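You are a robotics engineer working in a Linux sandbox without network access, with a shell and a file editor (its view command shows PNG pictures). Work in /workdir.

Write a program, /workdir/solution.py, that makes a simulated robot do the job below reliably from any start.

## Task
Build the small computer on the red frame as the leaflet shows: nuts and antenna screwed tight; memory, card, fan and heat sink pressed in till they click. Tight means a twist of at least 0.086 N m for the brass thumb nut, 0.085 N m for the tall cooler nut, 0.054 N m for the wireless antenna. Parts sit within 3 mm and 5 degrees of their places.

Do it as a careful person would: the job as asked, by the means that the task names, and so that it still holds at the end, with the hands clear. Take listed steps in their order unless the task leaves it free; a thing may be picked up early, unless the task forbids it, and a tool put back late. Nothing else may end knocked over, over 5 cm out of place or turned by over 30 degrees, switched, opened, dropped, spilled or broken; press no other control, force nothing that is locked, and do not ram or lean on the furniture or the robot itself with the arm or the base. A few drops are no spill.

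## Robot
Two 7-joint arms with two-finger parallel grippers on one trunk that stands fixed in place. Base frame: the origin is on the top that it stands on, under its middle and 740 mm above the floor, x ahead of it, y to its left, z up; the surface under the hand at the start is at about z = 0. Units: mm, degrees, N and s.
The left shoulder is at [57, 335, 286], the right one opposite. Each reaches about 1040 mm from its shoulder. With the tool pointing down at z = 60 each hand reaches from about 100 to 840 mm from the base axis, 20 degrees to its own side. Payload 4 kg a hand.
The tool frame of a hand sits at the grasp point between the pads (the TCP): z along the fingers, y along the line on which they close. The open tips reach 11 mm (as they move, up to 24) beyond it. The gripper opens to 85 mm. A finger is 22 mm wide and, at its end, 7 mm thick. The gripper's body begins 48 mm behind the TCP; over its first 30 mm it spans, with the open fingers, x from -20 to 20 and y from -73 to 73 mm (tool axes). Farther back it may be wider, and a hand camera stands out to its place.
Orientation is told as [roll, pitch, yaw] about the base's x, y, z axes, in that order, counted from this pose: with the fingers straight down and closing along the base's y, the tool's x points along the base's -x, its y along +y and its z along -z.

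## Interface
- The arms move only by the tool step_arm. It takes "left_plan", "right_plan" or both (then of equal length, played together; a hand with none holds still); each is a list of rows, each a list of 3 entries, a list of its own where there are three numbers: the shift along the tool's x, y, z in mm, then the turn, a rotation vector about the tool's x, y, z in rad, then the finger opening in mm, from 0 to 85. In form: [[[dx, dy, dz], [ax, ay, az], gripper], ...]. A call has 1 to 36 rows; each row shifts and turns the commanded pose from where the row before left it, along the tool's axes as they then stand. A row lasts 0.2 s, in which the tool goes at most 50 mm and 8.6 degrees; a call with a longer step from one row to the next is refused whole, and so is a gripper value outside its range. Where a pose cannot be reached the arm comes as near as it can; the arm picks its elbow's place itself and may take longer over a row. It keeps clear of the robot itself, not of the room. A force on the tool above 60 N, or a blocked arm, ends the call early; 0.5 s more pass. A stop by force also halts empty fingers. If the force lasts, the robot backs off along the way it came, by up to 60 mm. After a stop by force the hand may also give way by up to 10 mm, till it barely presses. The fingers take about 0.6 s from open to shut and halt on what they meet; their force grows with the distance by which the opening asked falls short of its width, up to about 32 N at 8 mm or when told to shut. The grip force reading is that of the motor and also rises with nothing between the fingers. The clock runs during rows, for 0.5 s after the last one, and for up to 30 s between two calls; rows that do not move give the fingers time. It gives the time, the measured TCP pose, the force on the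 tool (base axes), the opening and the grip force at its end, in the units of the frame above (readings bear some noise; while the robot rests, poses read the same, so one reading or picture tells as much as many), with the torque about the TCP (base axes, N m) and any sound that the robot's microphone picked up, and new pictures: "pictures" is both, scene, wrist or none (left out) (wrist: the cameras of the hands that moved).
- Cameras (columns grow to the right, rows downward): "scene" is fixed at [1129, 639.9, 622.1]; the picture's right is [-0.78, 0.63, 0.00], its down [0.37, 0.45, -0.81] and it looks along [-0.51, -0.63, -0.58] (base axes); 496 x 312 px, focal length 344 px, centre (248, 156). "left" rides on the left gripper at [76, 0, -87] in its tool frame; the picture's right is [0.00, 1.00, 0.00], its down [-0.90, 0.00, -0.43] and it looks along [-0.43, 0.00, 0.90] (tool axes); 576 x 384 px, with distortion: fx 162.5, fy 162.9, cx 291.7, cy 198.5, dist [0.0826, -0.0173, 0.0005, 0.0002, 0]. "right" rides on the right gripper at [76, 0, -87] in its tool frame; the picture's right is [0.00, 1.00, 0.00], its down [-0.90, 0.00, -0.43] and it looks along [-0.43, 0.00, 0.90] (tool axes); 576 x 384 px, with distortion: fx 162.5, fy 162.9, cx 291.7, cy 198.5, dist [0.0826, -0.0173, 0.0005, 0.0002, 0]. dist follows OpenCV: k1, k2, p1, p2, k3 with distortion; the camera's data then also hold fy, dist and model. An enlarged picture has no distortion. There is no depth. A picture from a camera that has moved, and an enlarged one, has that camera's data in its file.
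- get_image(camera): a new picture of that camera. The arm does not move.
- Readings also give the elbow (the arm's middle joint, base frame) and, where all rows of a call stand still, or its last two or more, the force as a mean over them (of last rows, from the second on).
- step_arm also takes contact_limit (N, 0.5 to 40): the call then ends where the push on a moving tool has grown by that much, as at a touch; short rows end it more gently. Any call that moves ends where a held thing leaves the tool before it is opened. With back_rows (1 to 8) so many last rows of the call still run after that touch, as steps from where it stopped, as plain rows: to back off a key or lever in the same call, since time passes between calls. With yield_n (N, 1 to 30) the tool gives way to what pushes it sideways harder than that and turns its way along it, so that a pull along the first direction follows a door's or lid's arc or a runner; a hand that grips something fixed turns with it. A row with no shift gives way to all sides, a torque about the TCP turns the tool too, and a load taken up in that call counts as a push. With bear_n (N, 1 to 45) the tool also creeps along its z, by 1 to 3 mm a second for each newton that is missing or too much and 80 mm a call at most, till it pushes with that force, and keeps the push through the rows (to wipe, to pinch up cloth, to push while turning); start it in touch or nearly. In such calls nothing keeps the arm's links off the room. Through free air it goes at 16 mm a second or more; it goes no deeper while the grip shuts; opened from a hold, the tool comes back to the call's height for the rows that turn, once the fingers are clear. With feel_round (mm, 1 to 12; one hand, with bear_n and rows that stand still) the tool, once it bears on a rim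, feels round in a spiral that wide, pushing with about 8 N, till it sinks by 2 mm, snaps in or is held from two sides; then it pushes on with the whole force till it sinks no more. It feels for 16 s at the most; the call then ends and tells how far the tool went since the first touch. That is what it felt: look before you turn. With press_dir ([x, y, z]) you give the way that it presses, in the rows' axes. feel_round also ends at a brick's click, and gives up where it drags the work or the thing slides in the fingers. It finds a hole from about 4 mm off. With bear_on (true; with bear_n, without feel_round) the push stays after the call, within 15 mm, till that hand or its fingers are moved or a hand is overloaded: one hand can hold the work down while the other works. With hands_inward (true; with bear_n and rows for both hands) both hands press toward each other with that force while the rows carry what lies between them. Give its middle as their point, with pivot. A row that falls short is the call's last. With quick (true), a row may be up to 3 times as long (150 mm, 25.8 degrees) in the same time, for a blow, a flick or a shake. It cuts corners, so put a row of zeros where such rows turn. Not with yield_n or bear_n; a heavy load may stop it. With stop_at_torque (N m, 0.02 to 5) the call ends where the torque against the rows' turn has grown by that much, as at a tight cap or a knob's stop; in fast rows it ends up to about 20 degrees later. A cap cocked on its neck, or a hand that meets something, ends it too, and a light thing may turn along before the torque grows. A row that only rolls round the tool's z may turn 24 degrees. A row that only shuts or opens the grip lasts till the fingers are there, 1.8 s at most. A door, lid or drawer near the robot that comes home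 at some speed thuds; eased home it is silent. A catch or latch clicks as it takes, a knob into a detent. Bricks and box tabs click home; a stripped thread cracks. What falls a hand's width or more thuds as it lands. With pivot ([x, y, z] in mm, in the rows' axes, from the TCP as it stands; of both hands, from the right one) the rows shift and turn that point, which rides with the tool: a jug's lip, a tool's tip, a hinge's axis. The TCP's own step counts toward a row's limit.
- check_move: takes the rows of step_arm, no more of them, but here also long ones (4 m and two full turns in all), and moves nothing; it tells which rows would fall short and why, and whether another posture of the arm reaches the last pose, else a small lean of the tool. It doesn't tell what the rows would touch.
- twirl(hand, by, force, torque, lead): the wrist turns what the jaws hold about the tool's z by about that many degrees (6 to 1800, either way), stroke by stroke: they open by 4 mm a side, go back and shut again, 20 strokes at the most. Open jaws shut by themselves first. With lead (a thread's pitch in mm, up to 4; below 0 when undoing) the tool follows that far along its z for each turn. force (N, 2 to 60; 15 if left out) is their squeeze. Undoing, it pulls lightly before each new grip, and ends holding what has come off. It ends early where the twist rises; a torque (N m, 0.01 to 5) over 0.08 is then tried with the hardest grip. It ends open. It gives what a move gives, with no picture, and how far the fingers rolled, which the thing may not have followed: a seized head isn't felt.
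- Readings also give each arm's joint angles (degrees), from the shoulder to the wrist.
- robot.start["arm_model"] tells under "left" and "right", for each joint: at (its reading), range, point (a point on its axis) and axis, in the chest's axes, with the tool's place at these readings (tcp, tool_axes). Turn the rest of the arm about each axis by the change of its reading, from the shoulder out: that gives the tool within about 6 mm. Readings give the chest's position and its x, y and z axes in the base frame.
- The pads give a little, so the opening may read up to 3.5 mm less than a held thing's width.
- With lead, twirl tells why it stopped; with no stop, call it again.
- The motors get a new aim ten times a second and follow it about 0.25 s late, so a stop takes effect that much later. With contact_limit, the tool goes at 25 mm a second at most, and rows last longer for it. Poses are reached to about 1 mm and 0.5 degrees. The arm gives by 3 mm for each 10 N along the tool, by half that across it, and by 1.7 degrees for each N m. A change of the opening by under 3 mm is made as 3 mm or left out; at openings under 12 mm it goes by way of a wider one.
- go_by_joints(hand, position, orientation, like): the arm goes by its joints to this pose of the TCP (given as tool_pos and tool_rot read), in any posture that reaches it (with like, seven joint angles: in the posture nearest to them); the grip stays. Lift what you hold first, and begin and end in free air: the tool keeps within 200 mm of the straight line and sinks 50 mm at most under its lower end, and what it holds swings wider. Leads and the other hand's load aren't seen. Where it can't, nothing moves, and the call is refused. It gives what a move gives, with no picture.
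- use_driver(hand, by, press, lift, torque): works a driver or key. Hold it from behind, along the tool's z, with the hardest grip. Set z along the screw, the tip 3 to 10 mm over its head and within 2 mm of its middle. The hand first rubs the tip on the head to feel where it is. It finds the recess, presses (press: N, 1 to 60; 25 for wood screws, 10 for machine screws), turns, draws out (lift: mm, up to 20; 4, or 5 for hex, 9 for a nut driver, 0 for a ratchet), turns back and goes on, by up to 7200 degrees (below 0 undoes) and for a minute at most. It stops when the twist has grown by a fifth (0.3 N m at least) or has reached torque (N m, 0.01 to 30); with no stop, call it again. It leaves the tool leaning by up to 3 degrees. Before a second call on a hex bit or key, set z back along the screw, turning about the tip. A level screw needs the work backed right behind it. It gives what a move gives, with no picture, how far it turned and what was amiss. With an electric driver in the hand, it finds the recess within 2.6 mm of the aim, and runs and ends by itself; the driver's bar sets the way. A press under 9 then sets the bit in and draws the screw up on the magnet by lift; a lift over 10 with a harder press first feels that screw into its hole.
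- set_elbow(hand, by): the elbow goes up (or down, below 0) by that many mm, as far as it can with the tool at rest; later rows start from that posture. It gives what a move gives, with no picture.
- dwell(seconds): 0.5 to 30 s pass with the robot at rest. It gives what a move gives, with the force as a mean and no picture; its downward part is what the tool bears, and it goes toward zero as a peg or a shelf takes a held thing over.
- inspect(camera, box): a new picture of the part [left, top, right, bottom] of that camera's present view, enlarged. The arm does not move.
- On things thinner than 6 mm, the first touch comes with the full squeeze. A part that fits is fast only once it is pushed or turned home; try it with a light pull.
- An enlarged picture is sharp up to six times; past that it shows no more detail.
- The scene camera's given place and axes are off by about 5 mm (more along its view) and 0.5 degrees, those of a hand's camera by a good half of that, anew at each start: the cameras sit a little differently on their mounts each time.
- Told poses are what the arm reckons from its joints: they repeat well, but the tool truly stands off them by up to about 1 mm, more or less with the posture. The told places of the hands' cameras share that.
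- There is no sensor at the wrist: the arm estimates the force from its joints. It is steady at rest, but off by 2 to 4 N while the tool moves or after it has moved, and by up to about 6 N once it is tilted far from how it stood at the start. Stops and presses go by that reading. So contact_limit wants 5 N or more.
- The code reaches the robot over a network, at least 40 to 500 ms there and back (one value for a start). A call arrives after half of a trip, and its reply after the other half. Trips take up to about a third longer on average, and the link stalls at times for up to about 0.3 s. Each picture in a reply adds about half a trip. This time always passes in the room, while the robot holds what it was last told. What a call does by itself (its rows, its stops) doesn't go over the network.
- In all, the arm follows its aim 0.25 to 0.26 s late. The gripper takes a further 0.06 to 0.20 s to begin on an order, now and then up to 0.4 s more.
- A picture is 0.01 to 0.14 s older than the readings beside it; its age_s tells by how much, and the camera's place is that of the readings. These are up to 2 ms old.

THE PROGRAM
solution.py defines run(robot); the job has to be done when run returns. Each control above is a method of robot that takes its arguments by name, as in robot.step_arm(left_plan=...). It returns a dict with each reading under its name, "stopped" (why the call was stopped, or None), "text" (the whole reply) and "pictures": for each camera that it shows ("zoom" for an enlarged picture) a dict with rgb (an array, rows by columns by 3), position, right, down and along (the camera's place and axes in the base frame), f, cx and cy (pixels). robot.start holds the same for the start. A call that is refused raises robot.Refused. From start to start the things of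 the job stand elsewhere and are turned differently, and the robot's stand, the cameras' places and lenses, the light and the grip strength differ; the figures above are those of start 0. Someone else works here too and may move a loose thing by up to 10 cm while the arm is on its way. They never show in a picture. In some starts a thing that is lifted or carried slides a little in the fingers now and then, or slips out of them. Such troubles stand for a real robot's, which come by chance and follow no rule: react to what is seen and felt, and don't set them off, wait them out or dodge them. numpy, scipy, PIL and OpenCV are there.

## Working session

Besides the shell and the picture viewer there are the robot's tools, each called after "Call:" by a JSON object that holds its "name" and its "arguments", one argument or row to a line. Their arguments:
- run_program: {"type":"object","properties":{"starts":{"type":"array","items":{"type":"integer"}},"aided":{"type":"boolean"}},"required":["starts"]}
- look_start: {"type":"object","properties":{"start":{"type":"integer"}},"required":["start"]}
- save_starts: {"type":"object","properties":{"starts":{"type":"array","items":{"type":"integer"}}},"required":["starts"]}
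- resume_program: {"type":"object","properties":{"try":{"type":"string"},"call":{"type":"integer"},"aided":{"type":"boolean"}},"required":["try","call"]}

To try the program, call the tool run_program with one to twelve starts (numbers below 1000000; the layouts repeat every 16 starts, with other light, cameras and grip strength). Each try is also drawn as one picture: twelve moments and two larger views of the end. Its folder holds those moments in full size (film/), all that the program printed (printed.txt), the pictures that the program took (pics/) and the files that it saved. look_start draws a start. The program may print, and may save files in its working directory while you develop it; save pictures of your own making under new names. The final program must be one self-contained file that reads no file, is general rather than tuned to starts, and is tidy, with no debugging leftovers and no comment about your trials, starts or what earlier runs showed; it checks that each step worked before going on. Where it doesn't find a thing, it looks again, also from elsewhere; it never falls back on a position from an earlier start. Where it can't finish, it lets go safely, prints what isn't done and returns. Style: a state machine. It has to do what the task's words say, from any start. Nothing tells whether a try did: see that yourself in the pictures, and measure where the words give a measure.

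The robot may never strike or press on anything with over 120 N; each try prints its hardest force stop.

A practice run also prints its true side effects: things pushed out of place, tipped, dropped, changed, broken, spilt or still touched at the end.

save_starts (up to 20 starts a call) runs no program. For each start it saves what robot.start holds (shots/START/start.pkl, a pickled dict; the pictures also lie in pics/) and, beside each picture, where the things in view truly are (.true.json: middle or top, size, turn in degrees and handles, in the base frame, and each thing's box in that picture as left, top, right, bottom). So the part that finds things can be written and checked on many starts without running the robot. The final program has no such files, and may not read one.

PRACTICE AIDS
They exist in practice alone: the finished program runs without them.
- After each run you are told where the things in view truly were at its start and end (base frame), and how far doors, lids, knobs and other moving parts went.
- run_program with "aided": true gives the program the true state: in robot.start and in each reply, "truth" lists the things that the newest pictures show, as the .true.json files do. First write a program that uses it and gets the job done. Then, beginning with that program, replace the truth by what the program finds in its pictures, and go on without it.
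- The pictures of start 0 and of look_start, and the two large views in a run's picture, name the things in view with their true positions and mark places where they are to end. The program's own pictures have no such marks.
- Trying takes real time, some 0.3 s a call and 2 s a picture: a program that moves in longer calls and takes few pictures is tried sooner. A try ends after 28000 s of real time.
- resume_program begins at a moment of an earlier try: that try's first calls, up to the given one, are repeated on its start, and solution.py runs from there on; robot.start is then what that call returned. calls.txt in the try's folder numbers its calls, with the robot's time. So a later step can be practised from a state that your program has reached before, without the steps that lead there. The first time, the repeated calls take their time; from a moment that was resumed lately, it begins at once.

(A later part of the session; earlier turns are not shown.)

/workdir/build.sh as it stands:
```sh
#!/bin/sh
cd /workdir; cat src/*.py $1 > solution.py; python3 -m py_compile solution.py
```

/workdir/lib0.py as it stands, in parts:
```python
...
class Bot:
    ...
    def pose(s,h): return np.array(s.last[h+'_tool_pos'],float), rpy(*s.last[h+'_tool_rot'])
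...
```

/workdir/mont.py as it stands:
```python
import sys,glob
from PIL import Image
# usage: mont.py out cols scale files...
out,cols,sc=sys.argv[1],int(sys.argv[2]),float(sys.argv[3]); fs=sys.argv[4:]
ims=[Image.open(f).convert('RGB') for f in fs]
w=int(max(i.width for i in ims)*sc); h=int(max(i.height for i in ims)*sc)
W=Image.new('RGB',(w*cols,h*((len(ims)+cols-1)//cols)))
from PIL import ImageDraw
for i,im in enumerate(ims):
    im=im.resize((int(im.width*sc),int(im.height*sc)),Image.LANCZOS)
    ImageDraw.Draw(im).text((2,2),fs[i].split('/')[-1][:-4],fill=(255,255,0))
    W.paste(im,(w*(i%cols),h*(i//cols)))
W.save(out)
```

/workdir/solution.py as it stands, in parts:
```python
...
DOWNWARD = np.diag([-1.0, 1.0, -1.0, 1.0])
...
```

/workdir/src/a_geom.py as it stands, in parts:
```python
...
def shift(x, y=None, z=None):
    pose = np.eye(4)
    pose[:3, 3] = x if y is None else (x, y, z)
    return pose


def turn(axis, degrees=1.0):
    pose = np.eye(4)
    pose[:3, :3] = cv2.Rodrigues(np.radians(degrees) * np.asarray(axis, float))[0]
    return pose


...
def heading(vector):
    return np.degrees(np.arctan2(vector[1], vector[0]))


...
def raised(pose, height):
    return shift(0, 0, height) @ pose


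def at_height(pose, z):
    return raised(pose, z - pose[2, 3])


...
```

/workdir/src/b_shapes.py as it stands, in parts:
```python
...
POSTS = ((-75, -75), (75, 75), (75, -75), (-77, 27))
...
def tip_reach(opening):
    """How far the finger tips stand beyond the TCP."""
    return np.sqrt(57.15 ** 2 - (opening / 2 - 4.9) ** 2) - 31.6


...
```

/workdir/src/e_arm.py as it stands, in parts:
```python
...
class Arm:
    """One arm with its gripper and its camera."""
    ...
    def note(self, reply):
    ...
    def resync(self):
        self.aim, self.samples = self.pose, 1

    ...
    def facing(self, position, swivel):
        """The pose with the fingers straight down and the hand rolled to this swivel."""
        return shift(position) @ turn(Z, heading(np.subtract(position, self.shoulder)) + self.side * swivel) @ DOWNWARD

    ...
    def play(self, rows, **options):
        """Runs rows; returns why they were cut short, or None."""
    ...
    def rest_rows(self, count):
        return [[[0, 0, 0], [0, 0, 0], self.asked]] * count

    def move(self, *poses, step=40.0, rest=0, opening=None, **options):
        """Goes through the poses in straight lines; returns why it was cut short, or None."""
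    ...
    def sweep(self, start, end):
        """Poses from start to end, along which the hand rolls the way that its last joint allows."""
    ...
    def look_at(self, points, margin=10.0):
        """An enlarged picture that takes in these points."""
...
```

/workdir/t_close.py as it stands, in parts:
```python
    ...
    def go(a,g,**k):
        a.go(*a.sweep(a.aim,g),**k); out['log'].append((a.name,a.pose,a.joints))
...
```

```bash
cd /workdir; ls pics v | head -60; cat m5.py; cat t2.py
```

```text
pics:

v:
D
a.png
b.png
c.png
s0.png
scenes.png
from ds import *
import os
def calib_all():
    res=pickle.load(open('calres2.pkl','rb')) if os.path.exists('calres2.pkl') else {}
    for s in SETS:
        for n in('left','right'):
            if (s,n) not in res:
                C=load(s); res[s,n]=calibrate(None,C['frame'],[revive(d) for d in C[n]['cal']],[revive(C[n]['pads'])])[:2]; pickle.dump(res,open('calres2.pkl','wb'))
    return res
CAL=calib_all()
def closes(name,starts=(4,5,15,16),test=lambda t:True):
    out={}
    for s in starts:
        for n,t,d in load(s)['close']:
            if name in t['name'] and test(t): out.setdefault((s,tuple(t['centre'])),(t,[]))[1].append(revive(d,CAL[s,n][0]))
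    return list(out.values())
def groups(name,sh,**k):
    G_=[]
    for t,vs in closes(name,test=lambda t:t['tilt']<2,**k):
        T=shift(*t['centre'][:2],t['foot_top_z'][0])@turn(Z,t['yaw']-90)
        G_.append((fit(sh,T,vs,(2,2,.3,.1,.1,1),reaches=(3,2,1.5,1))[0],vs))
    return G_
def show(build,par,Ts,G_,ks=(0,1)):
    return [overlay(v,[(build(par),Ts[k])],1,col=(0,255,0)) for k in ks for v in G_[k][1]]
if __name__=='__main__':
    ims=[]
    def run(name,build,par,free,ks=(0,),**k):
        G_=groups(name,build(par),**k); print(name,len(G_),end=' ')
        par,Ts=joint_measure(build,par,free,G_,[2,2,.5,.1,.1,1]); ims.extend(show(build,par,Ts,G_,ks)); print('   z',[round(T[2,3],1) for T in Ts])
    def nut(p):
        s=Shape(1.0); s.rod(0,0,(4,p['h']),p['r']); s.ring(np.array([0,0,p['h']]),p['i']); return s
    run('thumb',nut,dict(h=16,r=7.4,i=2.2),['r','i'])
    def tall(p):
        s=Shape(1.0); s.rod(0,0,(p['k'],p['h']-1),p['r'],rims=(0,)); s.rod(0,0,(0,p['k']),p['b'],rims=(0,)); s.ring(np.array([0,0,p['h']]),p['t']); return s
    run('tall',tall,dict(h=37,r=6.8,k=22,b=5.8,t=6.2),['r','k','b','t','h'])
    def ant(p):
        s=Shape(1.0); s.rod(0,0,(0,p['k']),p['r']); s.ring(np.array([0,0,p['b']]),p['r']); s.rod(0,0,(p['k'],p['h']),p['t'],rims=(1,)); return s
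    run('antenna',ant,dict(k=32,r=6,b=10,h=56,t=4.7),['k','r','b','h','t'])
    def cpu(p):
        s=Shape(1.5)
        for a,c,z0,z1 in((p['a'],p['c'],0,p['z']),(p['l'],p['d'],p['z'],p['h'])):
            s.solid((-a,a),(c-a,a),(z0,z1)); s.solid((-a,a-c),(-a,a),(z0,z1))
            for z in(z0,z1): s.outline([(-a,-a,z),(a-c,-a,z),(a,c-a,z),(a,a,z),(-a,a,z)])
        return s
    run('processor',cpu,dict(a=20,c=5,z=1.6,l=18,d=4.5,h=6),['a','c','z','l','d','h'])
    def fan(p):
        s=Shape(1.5); s.box(span(0,p['w']),span(0,p['w']),(0,p['h'])); s.ring(np.array([0,0,p['h']]),p['r']); return s
    run('fan',fan,dict(w=50,h=15,r=23.5),['w','h','r'])
    def sink(p):
        s=Shape(1.5); s.box(span(0,p['w']),span(0,p['v']),(0,p['h'])); return s
    run('sink',sink,dict(w=22,v=22,h=17),['w','v','h'])
    def psu(p):
        s=Shape(2); s.box(span(0,p['w']),span(0,p['v']),(0,p['h'])); return s
    run('power',psu,dict(w=99,v=53,h=39.3),['w','v','h'])
    def mem(p):
        s=Shape(2); s.box(span(0,p['w']),span(0,p['v']),(10,p['h']),foot=False); s.line((p['o'],-3,p['h']),(p['o'],3,p['h'])); return s
    run('memory',mem,dict(w=133,v=6.5,h=38,o=53.8),['w','v','h','o'])
    def drive(p):
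        s=Shape(2); s.box(span(0,p['w']),span(0,p['v']),(12,p['h']),foot=False); return s
    run('drive',drive,dict(w=7,v=70,h=100),['w','v','h'])
    def cooler(p):
        s=Shape(1.5); s.box(span(0,p['w']),span(0,p['v']),(3,p['h']),foot=False); s.square(span(0,p['i']),span(0,p['i']),p['h'])
        s.box(span(0,p['t']),span(0,p['u']),(0,p['z']),foot=False)
        for x in(-p['x'],p['x']): s.ring(np.array([x,0,p['z']]),p['r'])
        return s
    run('cooler block',cooler,dict(w=54,v=54,h=26,i=50.8,t=93.7,u=17.7,z=2.5,x=40,r=2.77),list('wvhituzxr'))
    sheet([cv2.resize(i,None,fx=.8,fy=.8,interpolation=cv2.INTER_AREA) for i in ims],4)
from ds import *
res={}
for s in sorted(SETS):
    C=load(s)
    for n in('left','right'):
        t=time.time(); vs=[revive(d) for d in C[n]['cal']]; pv=revive(C[n]['pads'])
        e0,f0,s0=calibrate(None,C['frame'],vs,[])
        e,f,su=calibrate(None,C['frame'],vs,[pv])
        print(s,n[0],G(e0),G(f0)[[0,1,2,5]],'|',G(e),G(f)[[0,1,2,5]],'%.2f %.0fs'%(su,time.time()-t)); res[s,n]=(e0,f0)
pickle.dump(res,open('calres.pkl','wb'))
```

```bash
cd /workdir; cat > x1.py <<'E'


def run(robot):
    import re
    arms={n:Arm(robot,n) for n in('left','right')}
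    L,R=arms['left'],arms['right']
    T={}
    def truth(show=None):
        r=robot.get_image(camera='scene'); T.clear()
        for t in r['truth'] if isinstance(r['truth'],list) else r['truth']['things']: T.setdefault(t['name'],[]).append(t)
        for k in T:
            if show and show in k: print('  T',k,[(t['centre'],t['yaw'],t['tilt']) for t in T[k]])
    def extra(a):
        return ' | '.join(l for l in a.said.split('\n') if not re.match(r'(left|right)_|chest|time',l))
    def say(a,w): print(w,a.pose[:3,3].round(1),'F',a.force,'Q',a.torque,'w',a.opening,extra(a))
    def pose_of(name,i=0):
        t=[t for k in T if name in k for t in T[k]][i]
        return shift(*t['centre'][:2],t['foot_top_z'][0])@turn(Z,t['yaw']-90)
    truth()
    for n,a in arms.items():
        g=a.facing([450,a.side*400,320],90)
        like=[-a.side*heading(g[:3,3]-a.shoulder),10,0,90,0,80,90]
        a.note(robot.go_by_joints(hand=n,position=g[:3,3].tolist(),orientation=Rotation.from_matrix(g[:3,:3]@DOWNWARD[:3,:3]).as_euler('xyz',degrees=True).tolist(),like=like)); a.resync()
    F=shift(585,-65,0); B=F@shift(0,0,24)
    def over(a,g,z=190):
        if a.aim[2,3]<z-1: a.go(at_height(a.aim,z))
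        a.go(*a.sweep(a.aim,at_height(g,z)))
    def pick(a,P,grip,width,margin=14):
        g=P@grip; a.asked=width+margin; over(a,g); a.go(raised(g,30)); a.move(g,step=10,contact_limit=10,rest=2); say(a,'down')
        a.move(a.aim,opening=0,rest=5); say(a,'shut'); a.go(raised(g,20),step=8); a.go(at_height(g,190)); say(a,'up')
    def lower(a,g,h=22):
        over(a,g); a.go(raised(g,h),rest=2); a.go(raised(g,h),step=5,rest=3); say(a,'hover'); a.look_at([g[:3,3]-Z*10],45)
        a.move(raised(g,-4),step=3,contact_limit=7); say(a,'touch %.1f'%(a.pose[2,3]-g[2,3]))
    def press(a,g,n,feel=None,rows=10):
        a.play(a.rest_rows(rows),bear_n=n,**({'feel_round':feel} if feel else {})); a.resync(); say(a,'press%d %.1f'%(n,a.pose[2,3]-g[2,3]))
    def release(a,w):
        a.move(a.aim,opening=w,rest=4); a.go(raised(a.aim,40),step=15); a.look_at([a.pose[:3,3]-Z*50],45)
    def grip_at(x,y,ztip,width,yaw): return shift(x,y,ztip+tip_reach(width))@turn(Z,yaw)@DOWNWARD
    g=grip_at(-2.5,-74,11,21,180); pick(R,pose_of('mother'),g,21,12); truth('mother'); lower(R,B@g); truth('mother')
    press(R,B@g,10,3); release(R,35); truth('mother'); over(R,R.facing([450,-400,320],90),320)
    for i,(x,y) in enumerate(POSTS[:2]):
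        truth('thumb'); ts=T['brass thumb nut']; k=int(np.argmax([t['centre'][1] for t in ts]))
        P=pose_of('thumb',k); P=shift(P[:3,3]); g=grip_at(0,0,5,15,180 if i else 135); pick(L,P,g,15)
        S=B@shift(x,y,1.6)@g; lower(L,S,25); press(L,S,8,3)
        for k in range(2):
            L.note(robot.twirl(hand='left',by=1800,force=15,torque=0.11,lead=0.8)); L.resync(); say(L,'twirl %.1f'%(L.pose[2,3]-S[2,3]))
            if 'twist' in L.said: break
        L.asked=L.opening; release(L,28); over(L,L.facing([450,400,320],90),320); truth('thumb')
E
./build.sh x1.py
```

```text
(no output)
```

Call:
{"name": "run_program", "arguments": {
  "starts": [4],
  "aided": true
}}

```text
start 4: the program crashed; ended at 399 s after 66 calls; force stops 0; side effects: none; picture: runs/012_start4/film.png
truly, at the start (base frame, mm): small power supply middle [650.0, 300.0, 26.0], turned 90.0 degrees; mini motherboard middle [625.0, -295.0, 46.0], turned 90.0 degrees; processor chip middle [680.0, 370.0, 19.0], turned 90.0 degrees; copper cooler block middle [465.0, -380.0, 19.0], turned 90.0 degrees; storage drive middle [440.0, 200.0, 56.0], turned 90.0 degrees; storage drive middle [440.0, 305.0, 56.0], turned 90.0 degrees; brass thumb nut middle [574.0, 320.0, 14.0], turned 83.0 degrees; brass thumb nut middle [715.0, 129.0, 14.0], turned 87.0 degrees; tall cooler nut middle [435.0, 45.0, 25.0], turned 90.0 degrees; tall cooler nut middle [435.0, 105.0, 25.0], turned 90.0 degrees; memory module middle [635.0, 180.0, 25.0], turned 90.0 degrees; memory module middle [635.0, 225.0, 25.0], turned 90.0 degrees; cooler fan middle [419.0, -279.0, 14.0], turned 58.0 degrees; chipset heat sink middle [578.0, -188.0, 15.0], turned 142.0 degrees; slim graphics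 card middle [357.0, -145.0, 8.0], turned -83.0 degrees; wireless antenna middle [495.0, 375.0, 35.0], turned 90.0 degrees
truly, at the end (base frame, mm): small power supply middle [650.0, 300.0, 26.0], turned 90.0 degrees; mini motherboard middle [585.0, -66.0, 44.0], turned 90.0 degrees; processor chip middle [680.0, 370.0, 19.0], turned 90.0 degrees; copper cooler block middle [465.0, -380.0, 19.0], turned 90.0 degrees; storage drive middle [440.0, 200.0, 56.0], turned 90.0 degrees; storage drive middle [440.0, 305.0, 56.0], turned 90.0 degrees; brass thumb nut middle [509.0, -140.0, 35.0], turned 68.0 degrees; brass thumb nut middle [660.0, 9.0, 35.0], turned 47.0 degrees; tall cooler nut middle [435.0, 45.0, 25.0], turned 90.0 degrees; tall cooler nut middle [435.0, 105.0, 25.0], turned 90.0 degrees; memory module middle [635.0, 180.0, 25.0], turned 90.0 degrees; memory module middle [635.0, 225.0, 25.0], turned 90.0 degrees; cooler fan middle [419.0, -279.0, 14.0], turned 58.0 degrees; chipset heat sink middle [578.0, -188.0, 15.0], turned 142.0 degrees; slim graphics card middle [357.0, -145.0, 8.0], turned -83.0 degrees; wireless antenna middle [495.0, 375.0, 35.0], turned 90.0 degrees
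0 | strokes: 6
twirl 3.7 [ 507.7 -140.5   59.8] F [-0.5 -0.2 -1.2] Q [ 0.16 -0.08  0.04] w 22.1 fingers rolled: 900.0 | strokes: 6
  T brass thumb nut [([509.0, -140.0, 35.0], 68.0, 0), ([715.0, 129.0, 14.0], 87.0, 0)]
  T brass thumb nut [([509.0, -140.0, 35.0], 68.0, 0), ([715.0, 129.0, 14.0], 87.0, 0)]
down [715.4 128.5  36.7] F [ 1.3 -0.8 -1.8] Q [0.17 0.27 0.04] w 28.1 left joints allow a turn about the tool's z of: [210.0, -170.0]
shut [715.7 128.9  36.6] F [ 1.8 -1.3 -1.9] Q [ 0.31  0.28 -0.01] w 14.9 left joints allow a turn about the tool's z of: [210.0, -170.0]
up [713.9 129.1 190.2] F [-0.6 -0.7 -2.4] Q [ 0.32 -0.07  0.03] w 14.9 left joints allow a turn about the tool's z of: [200.0, -160.0]
hover [659.6  10.2  80.8] F [ 0.2 -0.5 -1. ] Q [ 0.28  0.08 -0.01] w 14.9 left joints allow a turn about the tool's z of: [220.0, -160.0]
touch 4.5 [659.8   8.9  60.6] F [-1.7 -3.2 -0.9] Q [ 0.4  -0.04 -0.01] w 14.9 left joints allow a turn about the tool's z of: [220.0, -160.0] | stopped in row 10 (left hand): the force on the tool changed by as much as was asked; the commanded pose now lies on the row's line, as far along as the tool got
press8 4.4 [659.4   9.   60.5] F [ 0.  -2.6 -0.9] Q [0.36 0.   0.13] w 14.9 left joints allow a turn about the tool's z of: [220.0, -160.0] | the left tool went since the first touch: [-0.4, 0.1, -0.1] | stopped in row 10 (left hand): it sank and bears again, or is held from two sides; the commanded pose is now the measured one
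twirl 3.3 [658.8   9.   59.4] F [ 0.1 -0.2 -1.1] Q [ 0.21 -0.02 -0.08] w 22.8 fingers rolled: 920.0 | strokes: 6
twirl 1.4 [658.    9.4  57.5] F [-0.8  0.4 -1.2] Q [ 0.11 -0.18 -0.11] w 22.1 fingers rolled: 900.0 | strokes: 6
Traceback (most recent call last):
  File "solution.py", line 1119, in run
    L.asked=L.opening; release(L,28); over(L,L.facing([450,400,320],90),320); truth('thumb')
                                      ~~~~^^^^^^^^^^^^^^^^^^^^^^^^^^^^^^^^^^
  File "solution.py", line 1097, in over
    if a.aim[2,3]<z-1: a.go(at_height(a.aim,z))
                       ~~~~^^^^^^^^^^^^^^^^^^^^
  File "solution.py", line 990, in go
    raise Trouble(f'the {self.name} arm did not arrive ({stopped or "out of reach"})')
<run_path>.Trouble: the left arm did not arrive (out of reach)
```

```bash
cd /workdir; cut -c1-330 runs/012_start4/printed.txt | sed 's/[a-z]* joints allow a turn about the tool.s z of: \[[^]]*\]//' | head -22; ls runs/012_start4/pics | grep zoom.png; python3 mont.py v/a.png 3 0.8 runs/012_start4/pics/*zoom.png
```

```text
down [ 622.3 -369.    62.5] F [0.8 0.4 1.2] Q [-0.21  0.2   0.32] w 32.3 
shut [ 622.4 -368.7   62.8] F [0.5 1.2 1.8] Q [-0.21  0.22  0.33] w 22.1 
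up [ 622.6 -369.   190.4] F [-0.4 -0.9 -3.1] Q [0.22 0.06 0.13] w 22.1 
  T mini motherboard [([625.0, -296.0, 173.0], 90.0, 0)]
hover [ 581.8 -139.3   82.3] F [-0.1  0.8 -1.2] Q [-0.13  0.03  0.19] w 22.1 
touch 11.2 [ 582.7 -139.5   71.5] F [-0.7  2.1 -1. ] Q [-0.31 -0.1   0.12] w 22.1  | stopped in row 7 (right hand): the force on the tool changed by as much as was asked; the commanded pose now lies on the row's line, as far along as the tool got
  T mini motherboard [([585.0, -67.0, 54.0], 90.0, 1)]
press10 0.1 [ 581.9 -139.5   60.4] F [-6.6  4.6  4. ] Q [ 0.22 -0.22  1.42] w 22.4  | the right tool went since the first touch: [-0.8, -0.7, -0.6]
  T mini motherboard [([585.0, -66.0, 44.0], 90.0, 0)]
  T brass thumb nut [([574.0, 320.0, 14.0], 84.0, 0), ([715.0, 129.0, 14.0], 87.0, 0)]
down [573.6 319.9  37. ] F [-0.2  0.7 -1.3] Q [ 0.12 -0.07  0.07] w 29.0 
shut [573.7 320.   37.1] F [-0.7  1.  -1.7] Q [ 0.09 -0.15  0.09] w 14.9 
up [574.2 319.8 190.4] F [-0.3 -1.9 -0.4] Q [ 0.3   0.01 -0.09] w 14.9 
hover [ 509.8 -140.5   81.2] F [ 0.2  0.  -1. ] Q [ 0.26  0.11 -0.09] w 14.9 
touch 9.7 [ 509.8 -140.3   65.8] F [ 0.3 -0.5 -1.2] Q [0.26 0.   0.  ] w 14.9  | stopped in row 9 (left hand): the force on the tool changed by as much as was asked; the commanded pose now lies on the row's line, as far along as the tool got
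press8 4.4 [ 508.9 -140.8   60.5] F [ 1.5 -2.4 -1. ] Q [ 0.19 -0.13  0.08] w 13.9  | the left tool went since the first touch: [-1.2, -0.2, -5.1] | stopped in row 10 (left hand): it sank and bears again, or is held from two sides; the commanded pose is now the measur
twirl 4.1 [ 507.  -139.9   60.2] F [ 1.1 -1.   0. ] Q [0.16 0.19 0.05] w 22.1 fingers rolled: 900.0 | strokes: 6
twirl 3.7 [ 507.7 -140.5   59.8] F [-0.5 -0.2 -1.2] Q [ 0.16 -0.08  0.04] w 22.1 fingers rolled: 900.0 | strokes: 6
  T brass thumb nut [([509.0, -140.0, 35.0], 68.0, 0), ([715.0, 129.0, 14.0], 87.0, 0)]
  T brass thumb nut [([509.0, -140.0, 35.0], 68.0, 0), ([715.0, 129.0, 14.0], 87.0, 0)]
down [715.4 128.5  36.7] F [ 1.3 -0.8 -1.8] Q [0.17 0.27 0.04] w 28.1 
shut [715.7 128.9  36.6] F [ 1.8 -1.3 -1.9] Q [ 0.31  0.28 -0.01] w 14.9 
018_zoom.png
026_zoom.png
044_zoom.png
054_zoom.png
071_zoom.png
081_zoom.png
```

View /workdir/v/a.png

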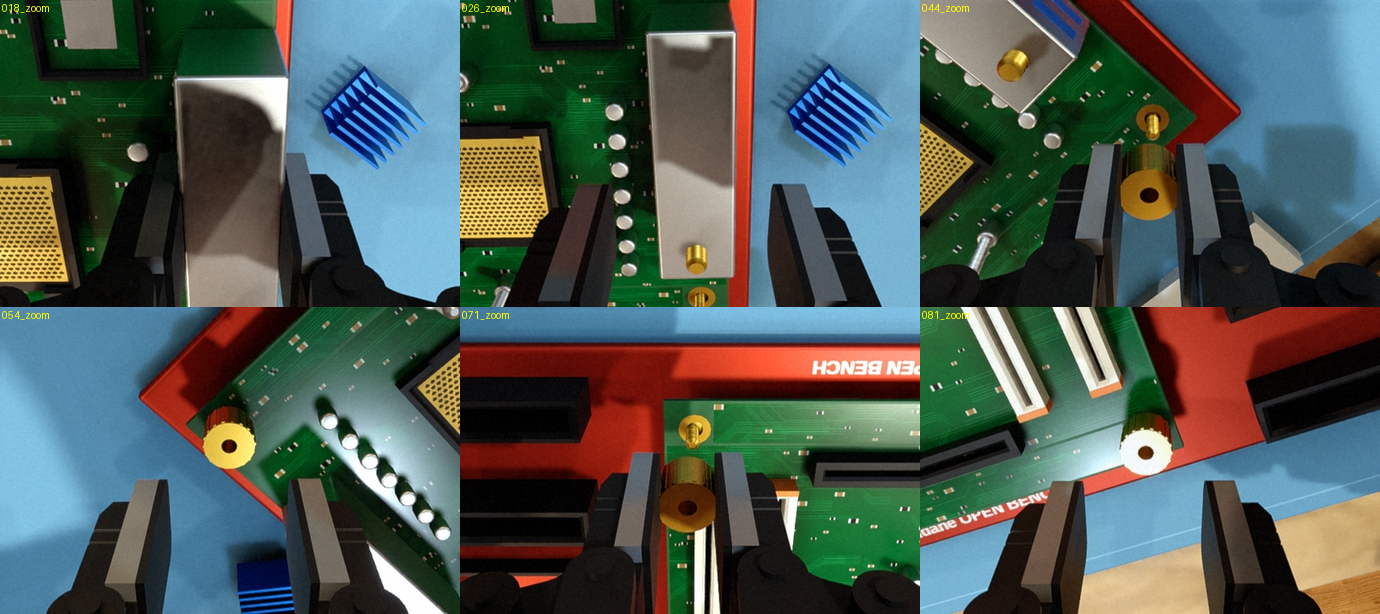

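```bash
cd /workdir; python3 - <<'E'
s=open('x1.py').read()
i=s.index("    g=grip_at(-2.5")
s=s[:i]+'''    def park(a): 
        over(a,a.facing([450,a.side*400,190],90),190); a.go(a.facing([450,a.side*400,320],90))
    def screw(a,S,torque,lead):
        for k in range(5):
            r=robot.twirl(hand=a.name,by=1800,force=15,torque=torque,lead=lead); a.note(r); a.resync(); say(a,'twirl %.1f t%.0f'%(a.pose[2,3]-S[2,3],r['time']))
            if r['stopped'] or 'twist' in a.said: break
        a.asked=a.opening
    def which(name,f):
        ts=[t for k in T if name in k for t in T[k]]; return int(np.argmax([f(t['centre']) for t in ts]))
    def job(a,name,sel,tip,width,yaw,seat,forces=(),thread=None,sym=False,h=22,feel=3,margin=12):
        print('==',name); truth(); P=pose_of(name,which(name,sel))
        if sym: P=shift(P[:3,3])@turn(Z,(heading(P[:3,0])+sym/2)%sym-sym/2 if sym>1 else 0)
        g=grip_at(*tip,width,yaw); S=seat@g
        try:
            pick(a,P,g,width,margin); lower(a,S,h); truth(name)
            if feel: press(a,S,8,feel)
            for n in forces: press(a,S,n)
            if thread: screw(a,S,*thread)
            release(a,width+margin); truth(name); park(a)
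        except Trouble as e: print('TROUBLE',e); a.move(a.aim,opening=width+margin,rest=4); a.move(raised(a.aim,100))
    job(R,'mother',lambda c:0,(-2.5,-74,11),21,180,B)
    for i,(x,y) in enumerate(POSTS[:2]): job(L,'thumb',lambda c:c[1],(0,0,5),15,180 if i else 135,B@shift(x,y,1.6),thread=(0.11,0.7),sym=1,h=25)
    job(R,'sink',lambda c:0,(0,0,6),22,-90,B@shift(36.2,-40,2.6),(12,20,30),sym=180)
    job(L,'processor',lambda c:0,(0,0,1.8),35,90,B@shift(-25,-5,4.8),feel=0,margin=10)
    job(R,'cooler block',lambda c:0,(0,0,8),54,180,B@shift(-25,-5,10.8))
    for x in (-65,15): job(R,'tall',lambda c:c[1],(0,0,25),14,180,B@shift(x,-5,13.8),thread=(0.11,0.7),sym=1)
    job(R,'fan',lambda c:0,(0,0,6.5),50,180,B@shift(-25,-5,33),(12,20,30),sym=90)
    for y in (45.9,69.9): job(L,'memory',lambda c:c[1] if c[1]>100 else -1e3,(0,0,20),6,180,B@shift(-12.9,y,2),(12,20,30,40),margin=10)
    job(L,'antenna',lambda c:0,(0,0,16),12,135,B@shift(-30.3,-74.6,31.4),thread=(0.075,0.7),sym=1)
    job(R,'card',lambda c:0,(0,0,42),16,-90,B@shift(67,-10,2),(12,20,30,40))
    for x in (81.8,41.9): job(L,'drive',lambda c:c[1],(0,0,75),7,90,F@shift(x,147.6,14),(12,),h=35)
    job(L,'power',lambda c:0,(0,0,15),53,180,F@shift(-40.1,147.7,14),(12,),sym=180)
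'''
s=s.replace("if not re.match(r'(left|right)_|chest|time',l))","if not re.match(r'(left|right)_|chest|time|(left|right) joints',l)).replace('the force on the tool changed by as much as was asked','contact').split('; the commanded')[0]")
s=s.replace("def over(a,g,z=190):","def over(a,g,z=190):\n        z=max(z,g[2,3]+110)")
s=s.replace("a.go(at_height(g,190)); say(a,'up')","a.go(at_height(g,max(190,g[2,3]+110)))").replace("say(a,'hover'); ","").replace("; say(a,'down')","")
open('x2.py','w').write(s)
E
./build.sh x2.py
```

```text
(no output)
```

Call:
{"name": "run_program", "arguments": {
  "starts": [7],
  "aided": true
}}

```text
start 7: the program ran to its end; ended at 1474 s after 325 calls; force stops 1, the hardest at 76 N; side effects: none; picture: runs/013_start7/film.png
truly, at the start (base frame, mm): small power supply middle [650.0, 300.0, 26.0], turned 90.0 degrees; mini motherboard middle [625.0, -295.0, 46.0], turned 90.0 degrees; processor chip middle [680.0, 370.0, 19.0], turned 90.0 degrees; copper cooler block middle [465.0, -380.0, 19.0], turned 90.0 degrees; storage drive middle [440.0, 200.0, 56.0], turned 90.0 degrees; storage drive middle [440.0, 305.0, 56.0], turned 90.0 degrees; brass thumb nut middle [371.0, 384.0, 8.0], turned -85.0 degrees; brass thumb nut middle [587.0, 358.0, 14.0], turned -48.0 degrees; tall cooler nut middle [435.0, 45.0, 25.0], turned 90.0 degrees; tall cooler nut middle [435.0, 105.0, 25.0], turned 90.0 degrees; memory module middle [635.0, 180.0, 25.0], turned 90.0 degrees; memory module middle [635.0, 225.0, 25.0], turned 90.0 degrees; cooler fan middle [365.0, -261.0, 8.0], turned -100.0 degrees; chipset heat sink middle [503.0, -281.0, 15.0], turned 66.0 degrees; slim graphics card middle [435.0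, -75.0, 38.0], turned 90.0 degrees; wireless antenna middle [495.0, 375.0, 35.0], turned 90.0 degrees
truly, at the end (base frame, mm): small power supply middle [544.0, 84.0, 34.0], turned 90.0 degrees; mini motherboard middle [584.0, -63.0, 44.0], turned 90.0 degrees; processor chip middle [675.0, 370.0, 19.0], turned 90.0 degrees; copper cooler block middle [559.0, -68.0, 47.0], turned 89.0 degrees; storage drive middle [441.0, 200.0, 56.0], turned 90.0 degrees; storage drive middle [627.0, 85.0, 64.0], turned 90.0 degrees; brass thumb nut middle [509.0, -138.0, 34.0], turned -107.0 degrees; brass thumb nut middle [660.0, 11.0, 34.0], turned -67.0 degrees; tall cooler nut middle [599.0, -68.0, 55.0], turned 71.0 degrees; tall cooler nut middle [519.0, -68.0, 55.0], turned 62.0 degrees; memory module middle [572.0, 9.0, 46.0], turned 90.0 degrees; memory module middle [572.0, -17.0, 45.0], turned 90.0 degrees; cooler fan middle [559.0, -68.0, 64.0], turned -91.0 degrees; chipset heat sink middle [620.0, -103.0, 36.0], turned 90.0 degrees; slim graphics card middle [435.0, -75.0, 38.0], turned 90.0 degrees; wireless antenna middle [554.0, -137.0, 85.0], turned 98.0 degrees
ft hand): contact
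  T wireless antenna [([556.0, -140.0, 92.0], 90.0, 1)]
press8 4.0 [ 553.  -136.6  100.9] F [-0.3  2.1  1.1] Q [-0.1 -0.1  0.1] w 12.0 the left tool went since the first touch: [-2.0, 3.2, -4.1] | stopped in row 10 (left hand): it sank and bears again, or is held from two sides
twirl 1.2 t1325 [ 553.7 -137.1   98.1] F [-0.5 -0.4  1.1] Q [-0.03 -0.06 -0.03] w 19.2 fingers rolled: 890.0 | strokes: 6
twirl 0.4 t1351 [ 553.7 -137.3   97.3] F [-1.2  1.9  1.1] Q [-0.37 -0.29 -0.02] w 18.7 fingers rolled: 143.0 | strokes: 3 | stopped: the twist at the wrist rose to the torque asked for
  T wireless antenna [([554.0, -137.0, 85.0], 98.0, 0)]
TROUBLE the left arm did not arrive (out of reach)
== card
TROUBLE the right arm did not arrive (out of reach)
== drive
TROUBLE the left arm did not arrive (stopped in row 1 (left hand): the force on the tool passed its limit at 76 N (the readings are from after the stop) (hand on the other arm); the commanded pose is now the measured one)
== drive
shut [440.8 304.  106.9] F [-1.7  0.3  2.5] Q [-0.1  -0.19  0.09] w 6.7 stops so far: 1, the hardest at 76 N
touch -0.4 [627.1  82.8 114.1] F [-1.   0.6  0.6] Q [ 0.05 -0.24 -0.1 ] w 6.7 stops so far: 1, the hardest at 76 N | stopped in row 13 (left hand): contact
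  T storage drive [([441.0, 200.0, 56.0], 90.0, 0), ([627.0, 84.0, 64.0], 90.0, 0)]
press8 -0.8 [628.8  84.  113.7] F [-5.3 -0.4 10.2] Q [-0.07  0.21 -0.38] w 7.2 the left tool went since the first touch: [1.5, 0.9, -0.7] | stops so far: 1, the hardest at 76 N
press12 -1.0 [629.6  83.9 113.5] F [-7.2  0.9 12.5] Q [ 0.1   0.04 -0.13] w 7.2 stops so far: 1, the hardest at 76 N
  T storage drive [([441.0, 200.0, 56.0], 90.0, 0), ([627.0, 85.0, 64.0], 90.0, 0)]
== power
shut [650.8 299.9  43.3] F [-2.8 -1.1  1.1] Q [-0.12 -0.22  0.07] w 54.0 stops so far: 1, the hardest at 76 N
touch 7.7 [543.7  83.5  58. ] F [-0.9 -0.4 -2. ] Q [0.17 0.   0.14] w 54.0 stops so far: 1, the hardest at 76 N | stopped in row 7 (left hand): contact
  T small power supply [([544.0, 84.0, 41.0], 90.0, 0)]
press8 0.8 [543.7  83.8  51.1] F [-2.5  0.8 -2.4] Q [-0.15 -0.27  0.08] w 54.0 the left tool went since the first touch: [-0.8, 0.7, -7.1] | stops so far: 1, the hardest at 76 N | stopped in row 10 (left hand): it sank and bears again, or is held from two sides
press12 0.8 [543.9  83.7  51.1] F [-5.5  2.4  9. ] Q [-0.06 -0.04  0.08] w 54.0 stops so far: 1, the hardest at 76 N
  T small power supply [([544.0, 84.0, 34.0], 90.0, 0)]
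```

```bash
cd /workdir; cut -c1-260 runs/013_start7/printed.txt | sed 's/stopped in row/row/; s/ Q \[[^]]*\]//; s/the [a-z]* tool went since the first touch/went/; s/it sank and bears again, or is held from two sides/SANK/; s/fingers rolled/rolled/; s/the twist at the wrist rose to the torque asked for/TIGHT/' | head -108
```

```text
== mother
shut [ 622.1 -369.4   62.2] F [ 0.1 -1.9  1. ] w 22.1 
touch 0.1 [ 582.6 -138.9   60.4] F [-0.2 -2.2 -0.9] w 22.1 row 9 (right hand): contact
  T mini motherboard [([585.0, -65.0, 44.0], 90.0, 0)]
press8 -0.8 [ 580.  -138.7   59.5] F [ 2.5 -4.   9.1] w 22.3 went: [-3.1, 0.0, -0.9]
  T mini motherboard [([584.0, -65.0, 44.0], 90.0, 0)]
== thumb
shut [370.9 383.9  30.6] F [ 0.4  1.1 -0.2] w 14.9 
touch 8.4 [ 509.2 -140.5   64.5] F [ 0.1  0.3 -0.5] w 14.9 row 8 (left hand): contact
  T brass thumb nut [([509.0, -140.0, 42.0], -84.0, 1), ([587.0, 358.0, 14.0], -48.0, 0)]
press8 3.9 [ 507.8 -139.7   60. ] F [-2.2  1.3 -0.4] w 14.9 went: [-1.1, 0.8, -0.4] | row 10 (left hand): SANK
twirl 3.6 t146 [ 507.7 -139.3   59.7] F [-0.2  0.6  0. ] w 23.3 rolled: 900.0 | strokes: 6
twirl 2.8 t216 [ 507.9 -139.2   58.9] F [ 0.  -0.6 -0.5] w 22.1 rolled: 900.0 | strokes: 6
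twirl 2.9 t266 [ 507.9 -139.5   59. ] F [-1.2 -0.1 -1.3] w 22.1 rolled: 413.0 | strokes: 5 | stopped: TIGHT
  T brass thumb nut [([508.0, -139.0, 34.0], -107.0, 0), ([587.0, 358.0, 14.0], -48.0, 0)]
== thumb
shut [586.5 357.7  36. ] F [ 0.7 -0.3  0.5] w 14.9 
touch 8.7 [661.   10.4  64.8] F [-0.4  1.   1.3] w 14.9 row 9 (left hand): contact
  T brass thumb nut [([508.0, -139.0, 34.0], -107.0, 0), ([662.0, 11.0, 43.0], -48.0, 0)]
press8 3.4 [657.9   9.5  59.5] F [-0.7 -0.9  1.1] w 14.9 went: [-3.5, -0.8, -5.1] | row 10 (left hand): SANK
twirl 2.0 t366 [658.6   9.5  58.1] F [ 0.4 -0.6 -1.8] w 23.3 rolled: 920.0 | strokes: 6
twirl 0.5 t436 [659.1   9.5  56.6] F [-1.4  1.6 -0.8] w 22.1 rolled: 900.0 | strokes: 6
twirl -0.2 t475 [659.4  10.1  55.9] F [0.2 0.4 0.2] w 22.1 rolled: 336.0 | strokes: 4 | stopped: TIGHT
  T brass thumb nut [([508.0, -139.0, 34.0], -107.0, 0), ([659.0, 10.0, 34.0], -67.0, 0)]
TROUBLE the left arm did not arrive (out of reach)
== sink
shut [ 503.  -281.    37.2] F [ 0.3 -2.   0.5] w 22.1 
TROUBLE the right arm did not arrive (out of reach)
== processor
shut [680.3 370.2  45. ] F [-1.3  0.   4.7] w 0.0 
TROUBLE the left arm did not arrive (row 3 (left hand): the held thing left the tool; the commanded pose is now the measured one)
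== cooler block
shut [ 464.4 -380.    35.8] F [-2.1 -0.3  0.4] w 54.0 
touch 16.2 [560.8 -70.3  80.1] F [-1.1 -1.7  0. ] w 54.0 row 5 (right hand): contact
  T copper cooler block [([561.0, -70.0, 63.0], 90.0, 0)]
press8 0.2 [557.6 -70.1  64.1] F [-0.2 -2.  -1.5] w 54.0 went: [-3.1, 0.0, -15.8] | row 10 (right hand): SANK
  T copper cooler block [([558.0, -70.0, 47.0], 89.0, 0)]
== tall
shut [435.4 105.2  55.8] F [-0.1  0.3  0.8] w 13.9 
touch 11.1 [520.  -69.9  99.4] F [ 0.  -1.1 -0.4] w 13.9 row 7 (right hand): contact
  T tall cooler nut [([435.0, 45.0, 25.0], 90.0, 0), ([519.0, -70.0, 68.0], 90.0, 3)]
press8 3.1 [519.1 -69.8  91.4] F [ 0.7 -0.9  0.8] w 13.9 went: [-0.3, -0.2, -0.3] | row 10 (right hand): SANK
twirl 2.1 t647 [518.2 -69.4  90.4] F [ 0.2 -1.1 -1.8] w 21.6 rolled: 890.0 | strokes: 6
twirl 0.3 t717 [518.7 -69.6  88.6] F [ 1.5 -2.1 -0.8] w 21.6 rolled: 900.0 | strokes: 6
twirl -1.9 t792 [518.3 -69.6  86.4] F [-2.2 -0.5  0.1] w 21.6 rolled: 759.0 | strokes: 7 | stopped: TIGHT
  T tall cooler nut [([435.0, 45.0, 25.0], 90.0, 0), ([519.0, -70.0, 55.0], 62.0, 0)]
== tall
shut [434.8  44.7  56.6] F [-1.3 -0.6  0.4] w 13.9 
touch 4.0 [598.8 -70.   92.3] F [-1.9 -1.4  0.6] w 13.9 row 8 (right hand): contact
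  T tall cooler nut [([599.0, -70.0, 60.0], 89.0, 0), ([519.0, -70.0, 55.0], 62.0, 0)]
press8 3.7 [598.4 -70.2  92. ] F [-0.5  0.5  0.7] w 13.9 went: [-0.5, -0.3, -0.3] | row 10 (right hand): SANK
twirl 3.6 t892 [598.7 -69.8  91.9] F [-1.4 -2.6 -1.1] w 21.6 rolled: 880.0 | strokes: 6
twirl 1.4 t962 [598.6 -69.9  89.7] F [ 0.1 -2.6 -0.8] w 21.6 rolled: 900.0 | strokes: 6
twirl -1.5 t1037 [598.4 -70.2  86.8] F [-1.2 -0.8 -0.4] w 21.6 rolled: 759.0 | strokes: 7 | stopped: TIGHT
  T tall cooler nut [([599.0, -70.0, 55.0], 71.0, 0), ([519.0, -70.0, 55.0], 62.0, 0)]
== fan
shut [ 365.3 -260.9   28.4] F [-0.6 -1.1 -1.2] w 49.9 
touch 0.4 [558.6 -70.6  85.8] F [-1.9 -2.3 -1.4] w 49.9 row 9 (right hand): contact
  T cooler fan [([559.0, -70.0, 65.0], -90.0, 0)]
press8 0.1 [558.7 -69.6  85.5] F [-3.  -5.6  9.6] w 49.9 went: [-0.6, 0.5, 0.0]
press12 0.0 [558.8 -69.5  85.4] F [-3.7 -6.2 11.4] w 49.9 
press20 -1.3 [558.4 -69.9  84.1] F [-6.8 -7.  18.4] w 49.9 heard: snap
press30 -7.2 [560.5 -69.8  78.2] F [-8.5 -7.5 28. ] w 54.0 
  T cooler fan [([559.0, -70.0, 64.0], -91.0, 0)]
== memory
shut [634.7 225.4  51.7] F [-1.1  0.8 -0.3] w 6.7 
touch 4.5 [569.8 -19.7  76. ] F [-3.   1.7  1.8] w 6.7 row 9 (left hand): contact
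  T memory module [([635.0, 180.0, 25.0], 90.0, 0), ([571.0, -19.0, 50.0], 90.0, 3)]
press8 2.5 [569.2 -17.3  74. ] F [-2.5 -1.7  8.1] w 7.2 went: [-0.8, 2.2, -2.1]
press12 2.4 [569.1 -17.4  73.9] F [-4.2 -1.  11.1] w 7.2 
press20 -1.3 [570.2 -17.9  70.2] F [-5.1  0.3 19.4] w 7.2 heard: snap
press30 -7.1 [571.3 -18.2  64.4] F [-6.4  1.8 27.4] w 6.7 
press40 -16.9 [573.3 -18.6  54.6] F [-8.5  4.4 39. ] w 9.1 
  T memory module [([635.0, 180.0, 25.0], 90.0, 0), ([572.0, -19.0, 45.0], 90.0, 1)]
== memory
shut [634.8 180.2  51.8] F [-0.7  0.3  1.5] w 6.7 
touch 5.8 [571.1   4.8  77.3] F [-1.1 -0.4  1. ] w 6.7 row 8 (left hand): contact
  T memory module [([572.0, 5.0, 50.0], 90.0, 0), ([572.0, -19.0, 45.0], 90.0, 1)]
press8 2.6 [571.4   5.1  74.1] F [-4.5 -9.4  7.8] w 7.2 went: [0.2, 0.5, -2.9]
press12 2.6 [571.4   5.3  74.1] F [-5.2 -8.9 10.3] w 7.2 
press20 -0.6 [571.5   5.3  70.9] F [-6.2 -8.3 19.5] w 7.2 heard: snap
press30 -6.4 [573.2   5.   65.1] F [-7.5 -7.6 26.1] w 7.2 
press40 -17.0 [575.1   4.9  54.5] F [-9.2 -4.9 40. ] w 9.1 
  T memory module [([571.0, 10.0, 45.0], 90.0, 11), ([571.0, -17.0, 45.0], 90.0, 2)]
== antenna
shut [495.1 375.2  48.1] F [-1.4  0.9  2.4] w 12.0 
touch 7.8 [ 554.7 -139.2  104.7] F [-0.5  1.6  1. ] w 12.0 row 9 (left hand): contact
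  T wireless antenna [([556.0, -140.0, 92.0], 90.0, 1)]
press8 4.0 [ 553.  -136.6  100.9] F [-0.3  2.1  1.1] w 12.0 went: [-2.0, 3.2, -4.1] | row 10 (left hand): SANK
twirl 1.2 t1325 [ 553.7 -137.1   98.1] F [-0.5 -0.4  1.1] w 19.2 rolled: 890.0 | strokes: 6
twirl 0.4 t1351 [ 553.7 -137.3   97.3] F [-1.2  1.9  1.1] w 18.7 rolled: 143.0 | strokes: 3 | stopped: TIGHT
  T wireless antenna [([554.0, -137.0, 85.0], 98.0, 0)]
TROUBLE the left arm did not arrive (out of reach)
== card
TROUBLE the right arm did not arrive (out of reach)
== drive
TROUBLE the left arm did not arrive (row 1 (left hand): the force on the tool passed its limit at 76 N (the readings are from after the stop) (hand on the other arm); the commanded pose is now the measured one)
== drive
shut [440.8 304.  106.9] F [-1.7  0.3  2.5] w 6.7 stops so far: 1, the hardest at 76 N
touch -0.4 [627.1  82.8 114.1] F [-1.   0.6  0.6] w 6.7 stops so far: 1, the hardest at 76 N | row 13 (left hand): contact
  T storage drive [([441.0, 200.0, 56.0], 90.0, 0), ([627.0, 84.0, 64.0], 90.0, 0)]
press8 -0.8 [628.8  84.  113.7] F [-5.3 -0.4 10.2] w 7.2 went: [1.5, 0.9, -0.7] | stops so far: 1, the hardest at 76 N
press12 -1.0 [629.6  83.9 113.5] F [-7.2  0.9 12.5] w 7.2 stops so far: 1, the hardest at 76 N
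  T storage drive [([441.0, 200.0, 56.0], 90.0, 0), ([627.0, 85.0, 64.0], 90.0, 0)]
== power
shut [650.8 299.9  43.3] F [-2.8 -1.1  1.1] w 54.0 stops so far: 1, the hardest at 76 N
touch 7.7 [543.7  83.5  58. ] F [-0.9 -0.4 -2. ] w 54.0 stops so far: 1, the hardest at 76 N | row 7 (left hand): contact
  T small power supply [([544.0, 84.0, 41.0], 90.0, 0)]
```

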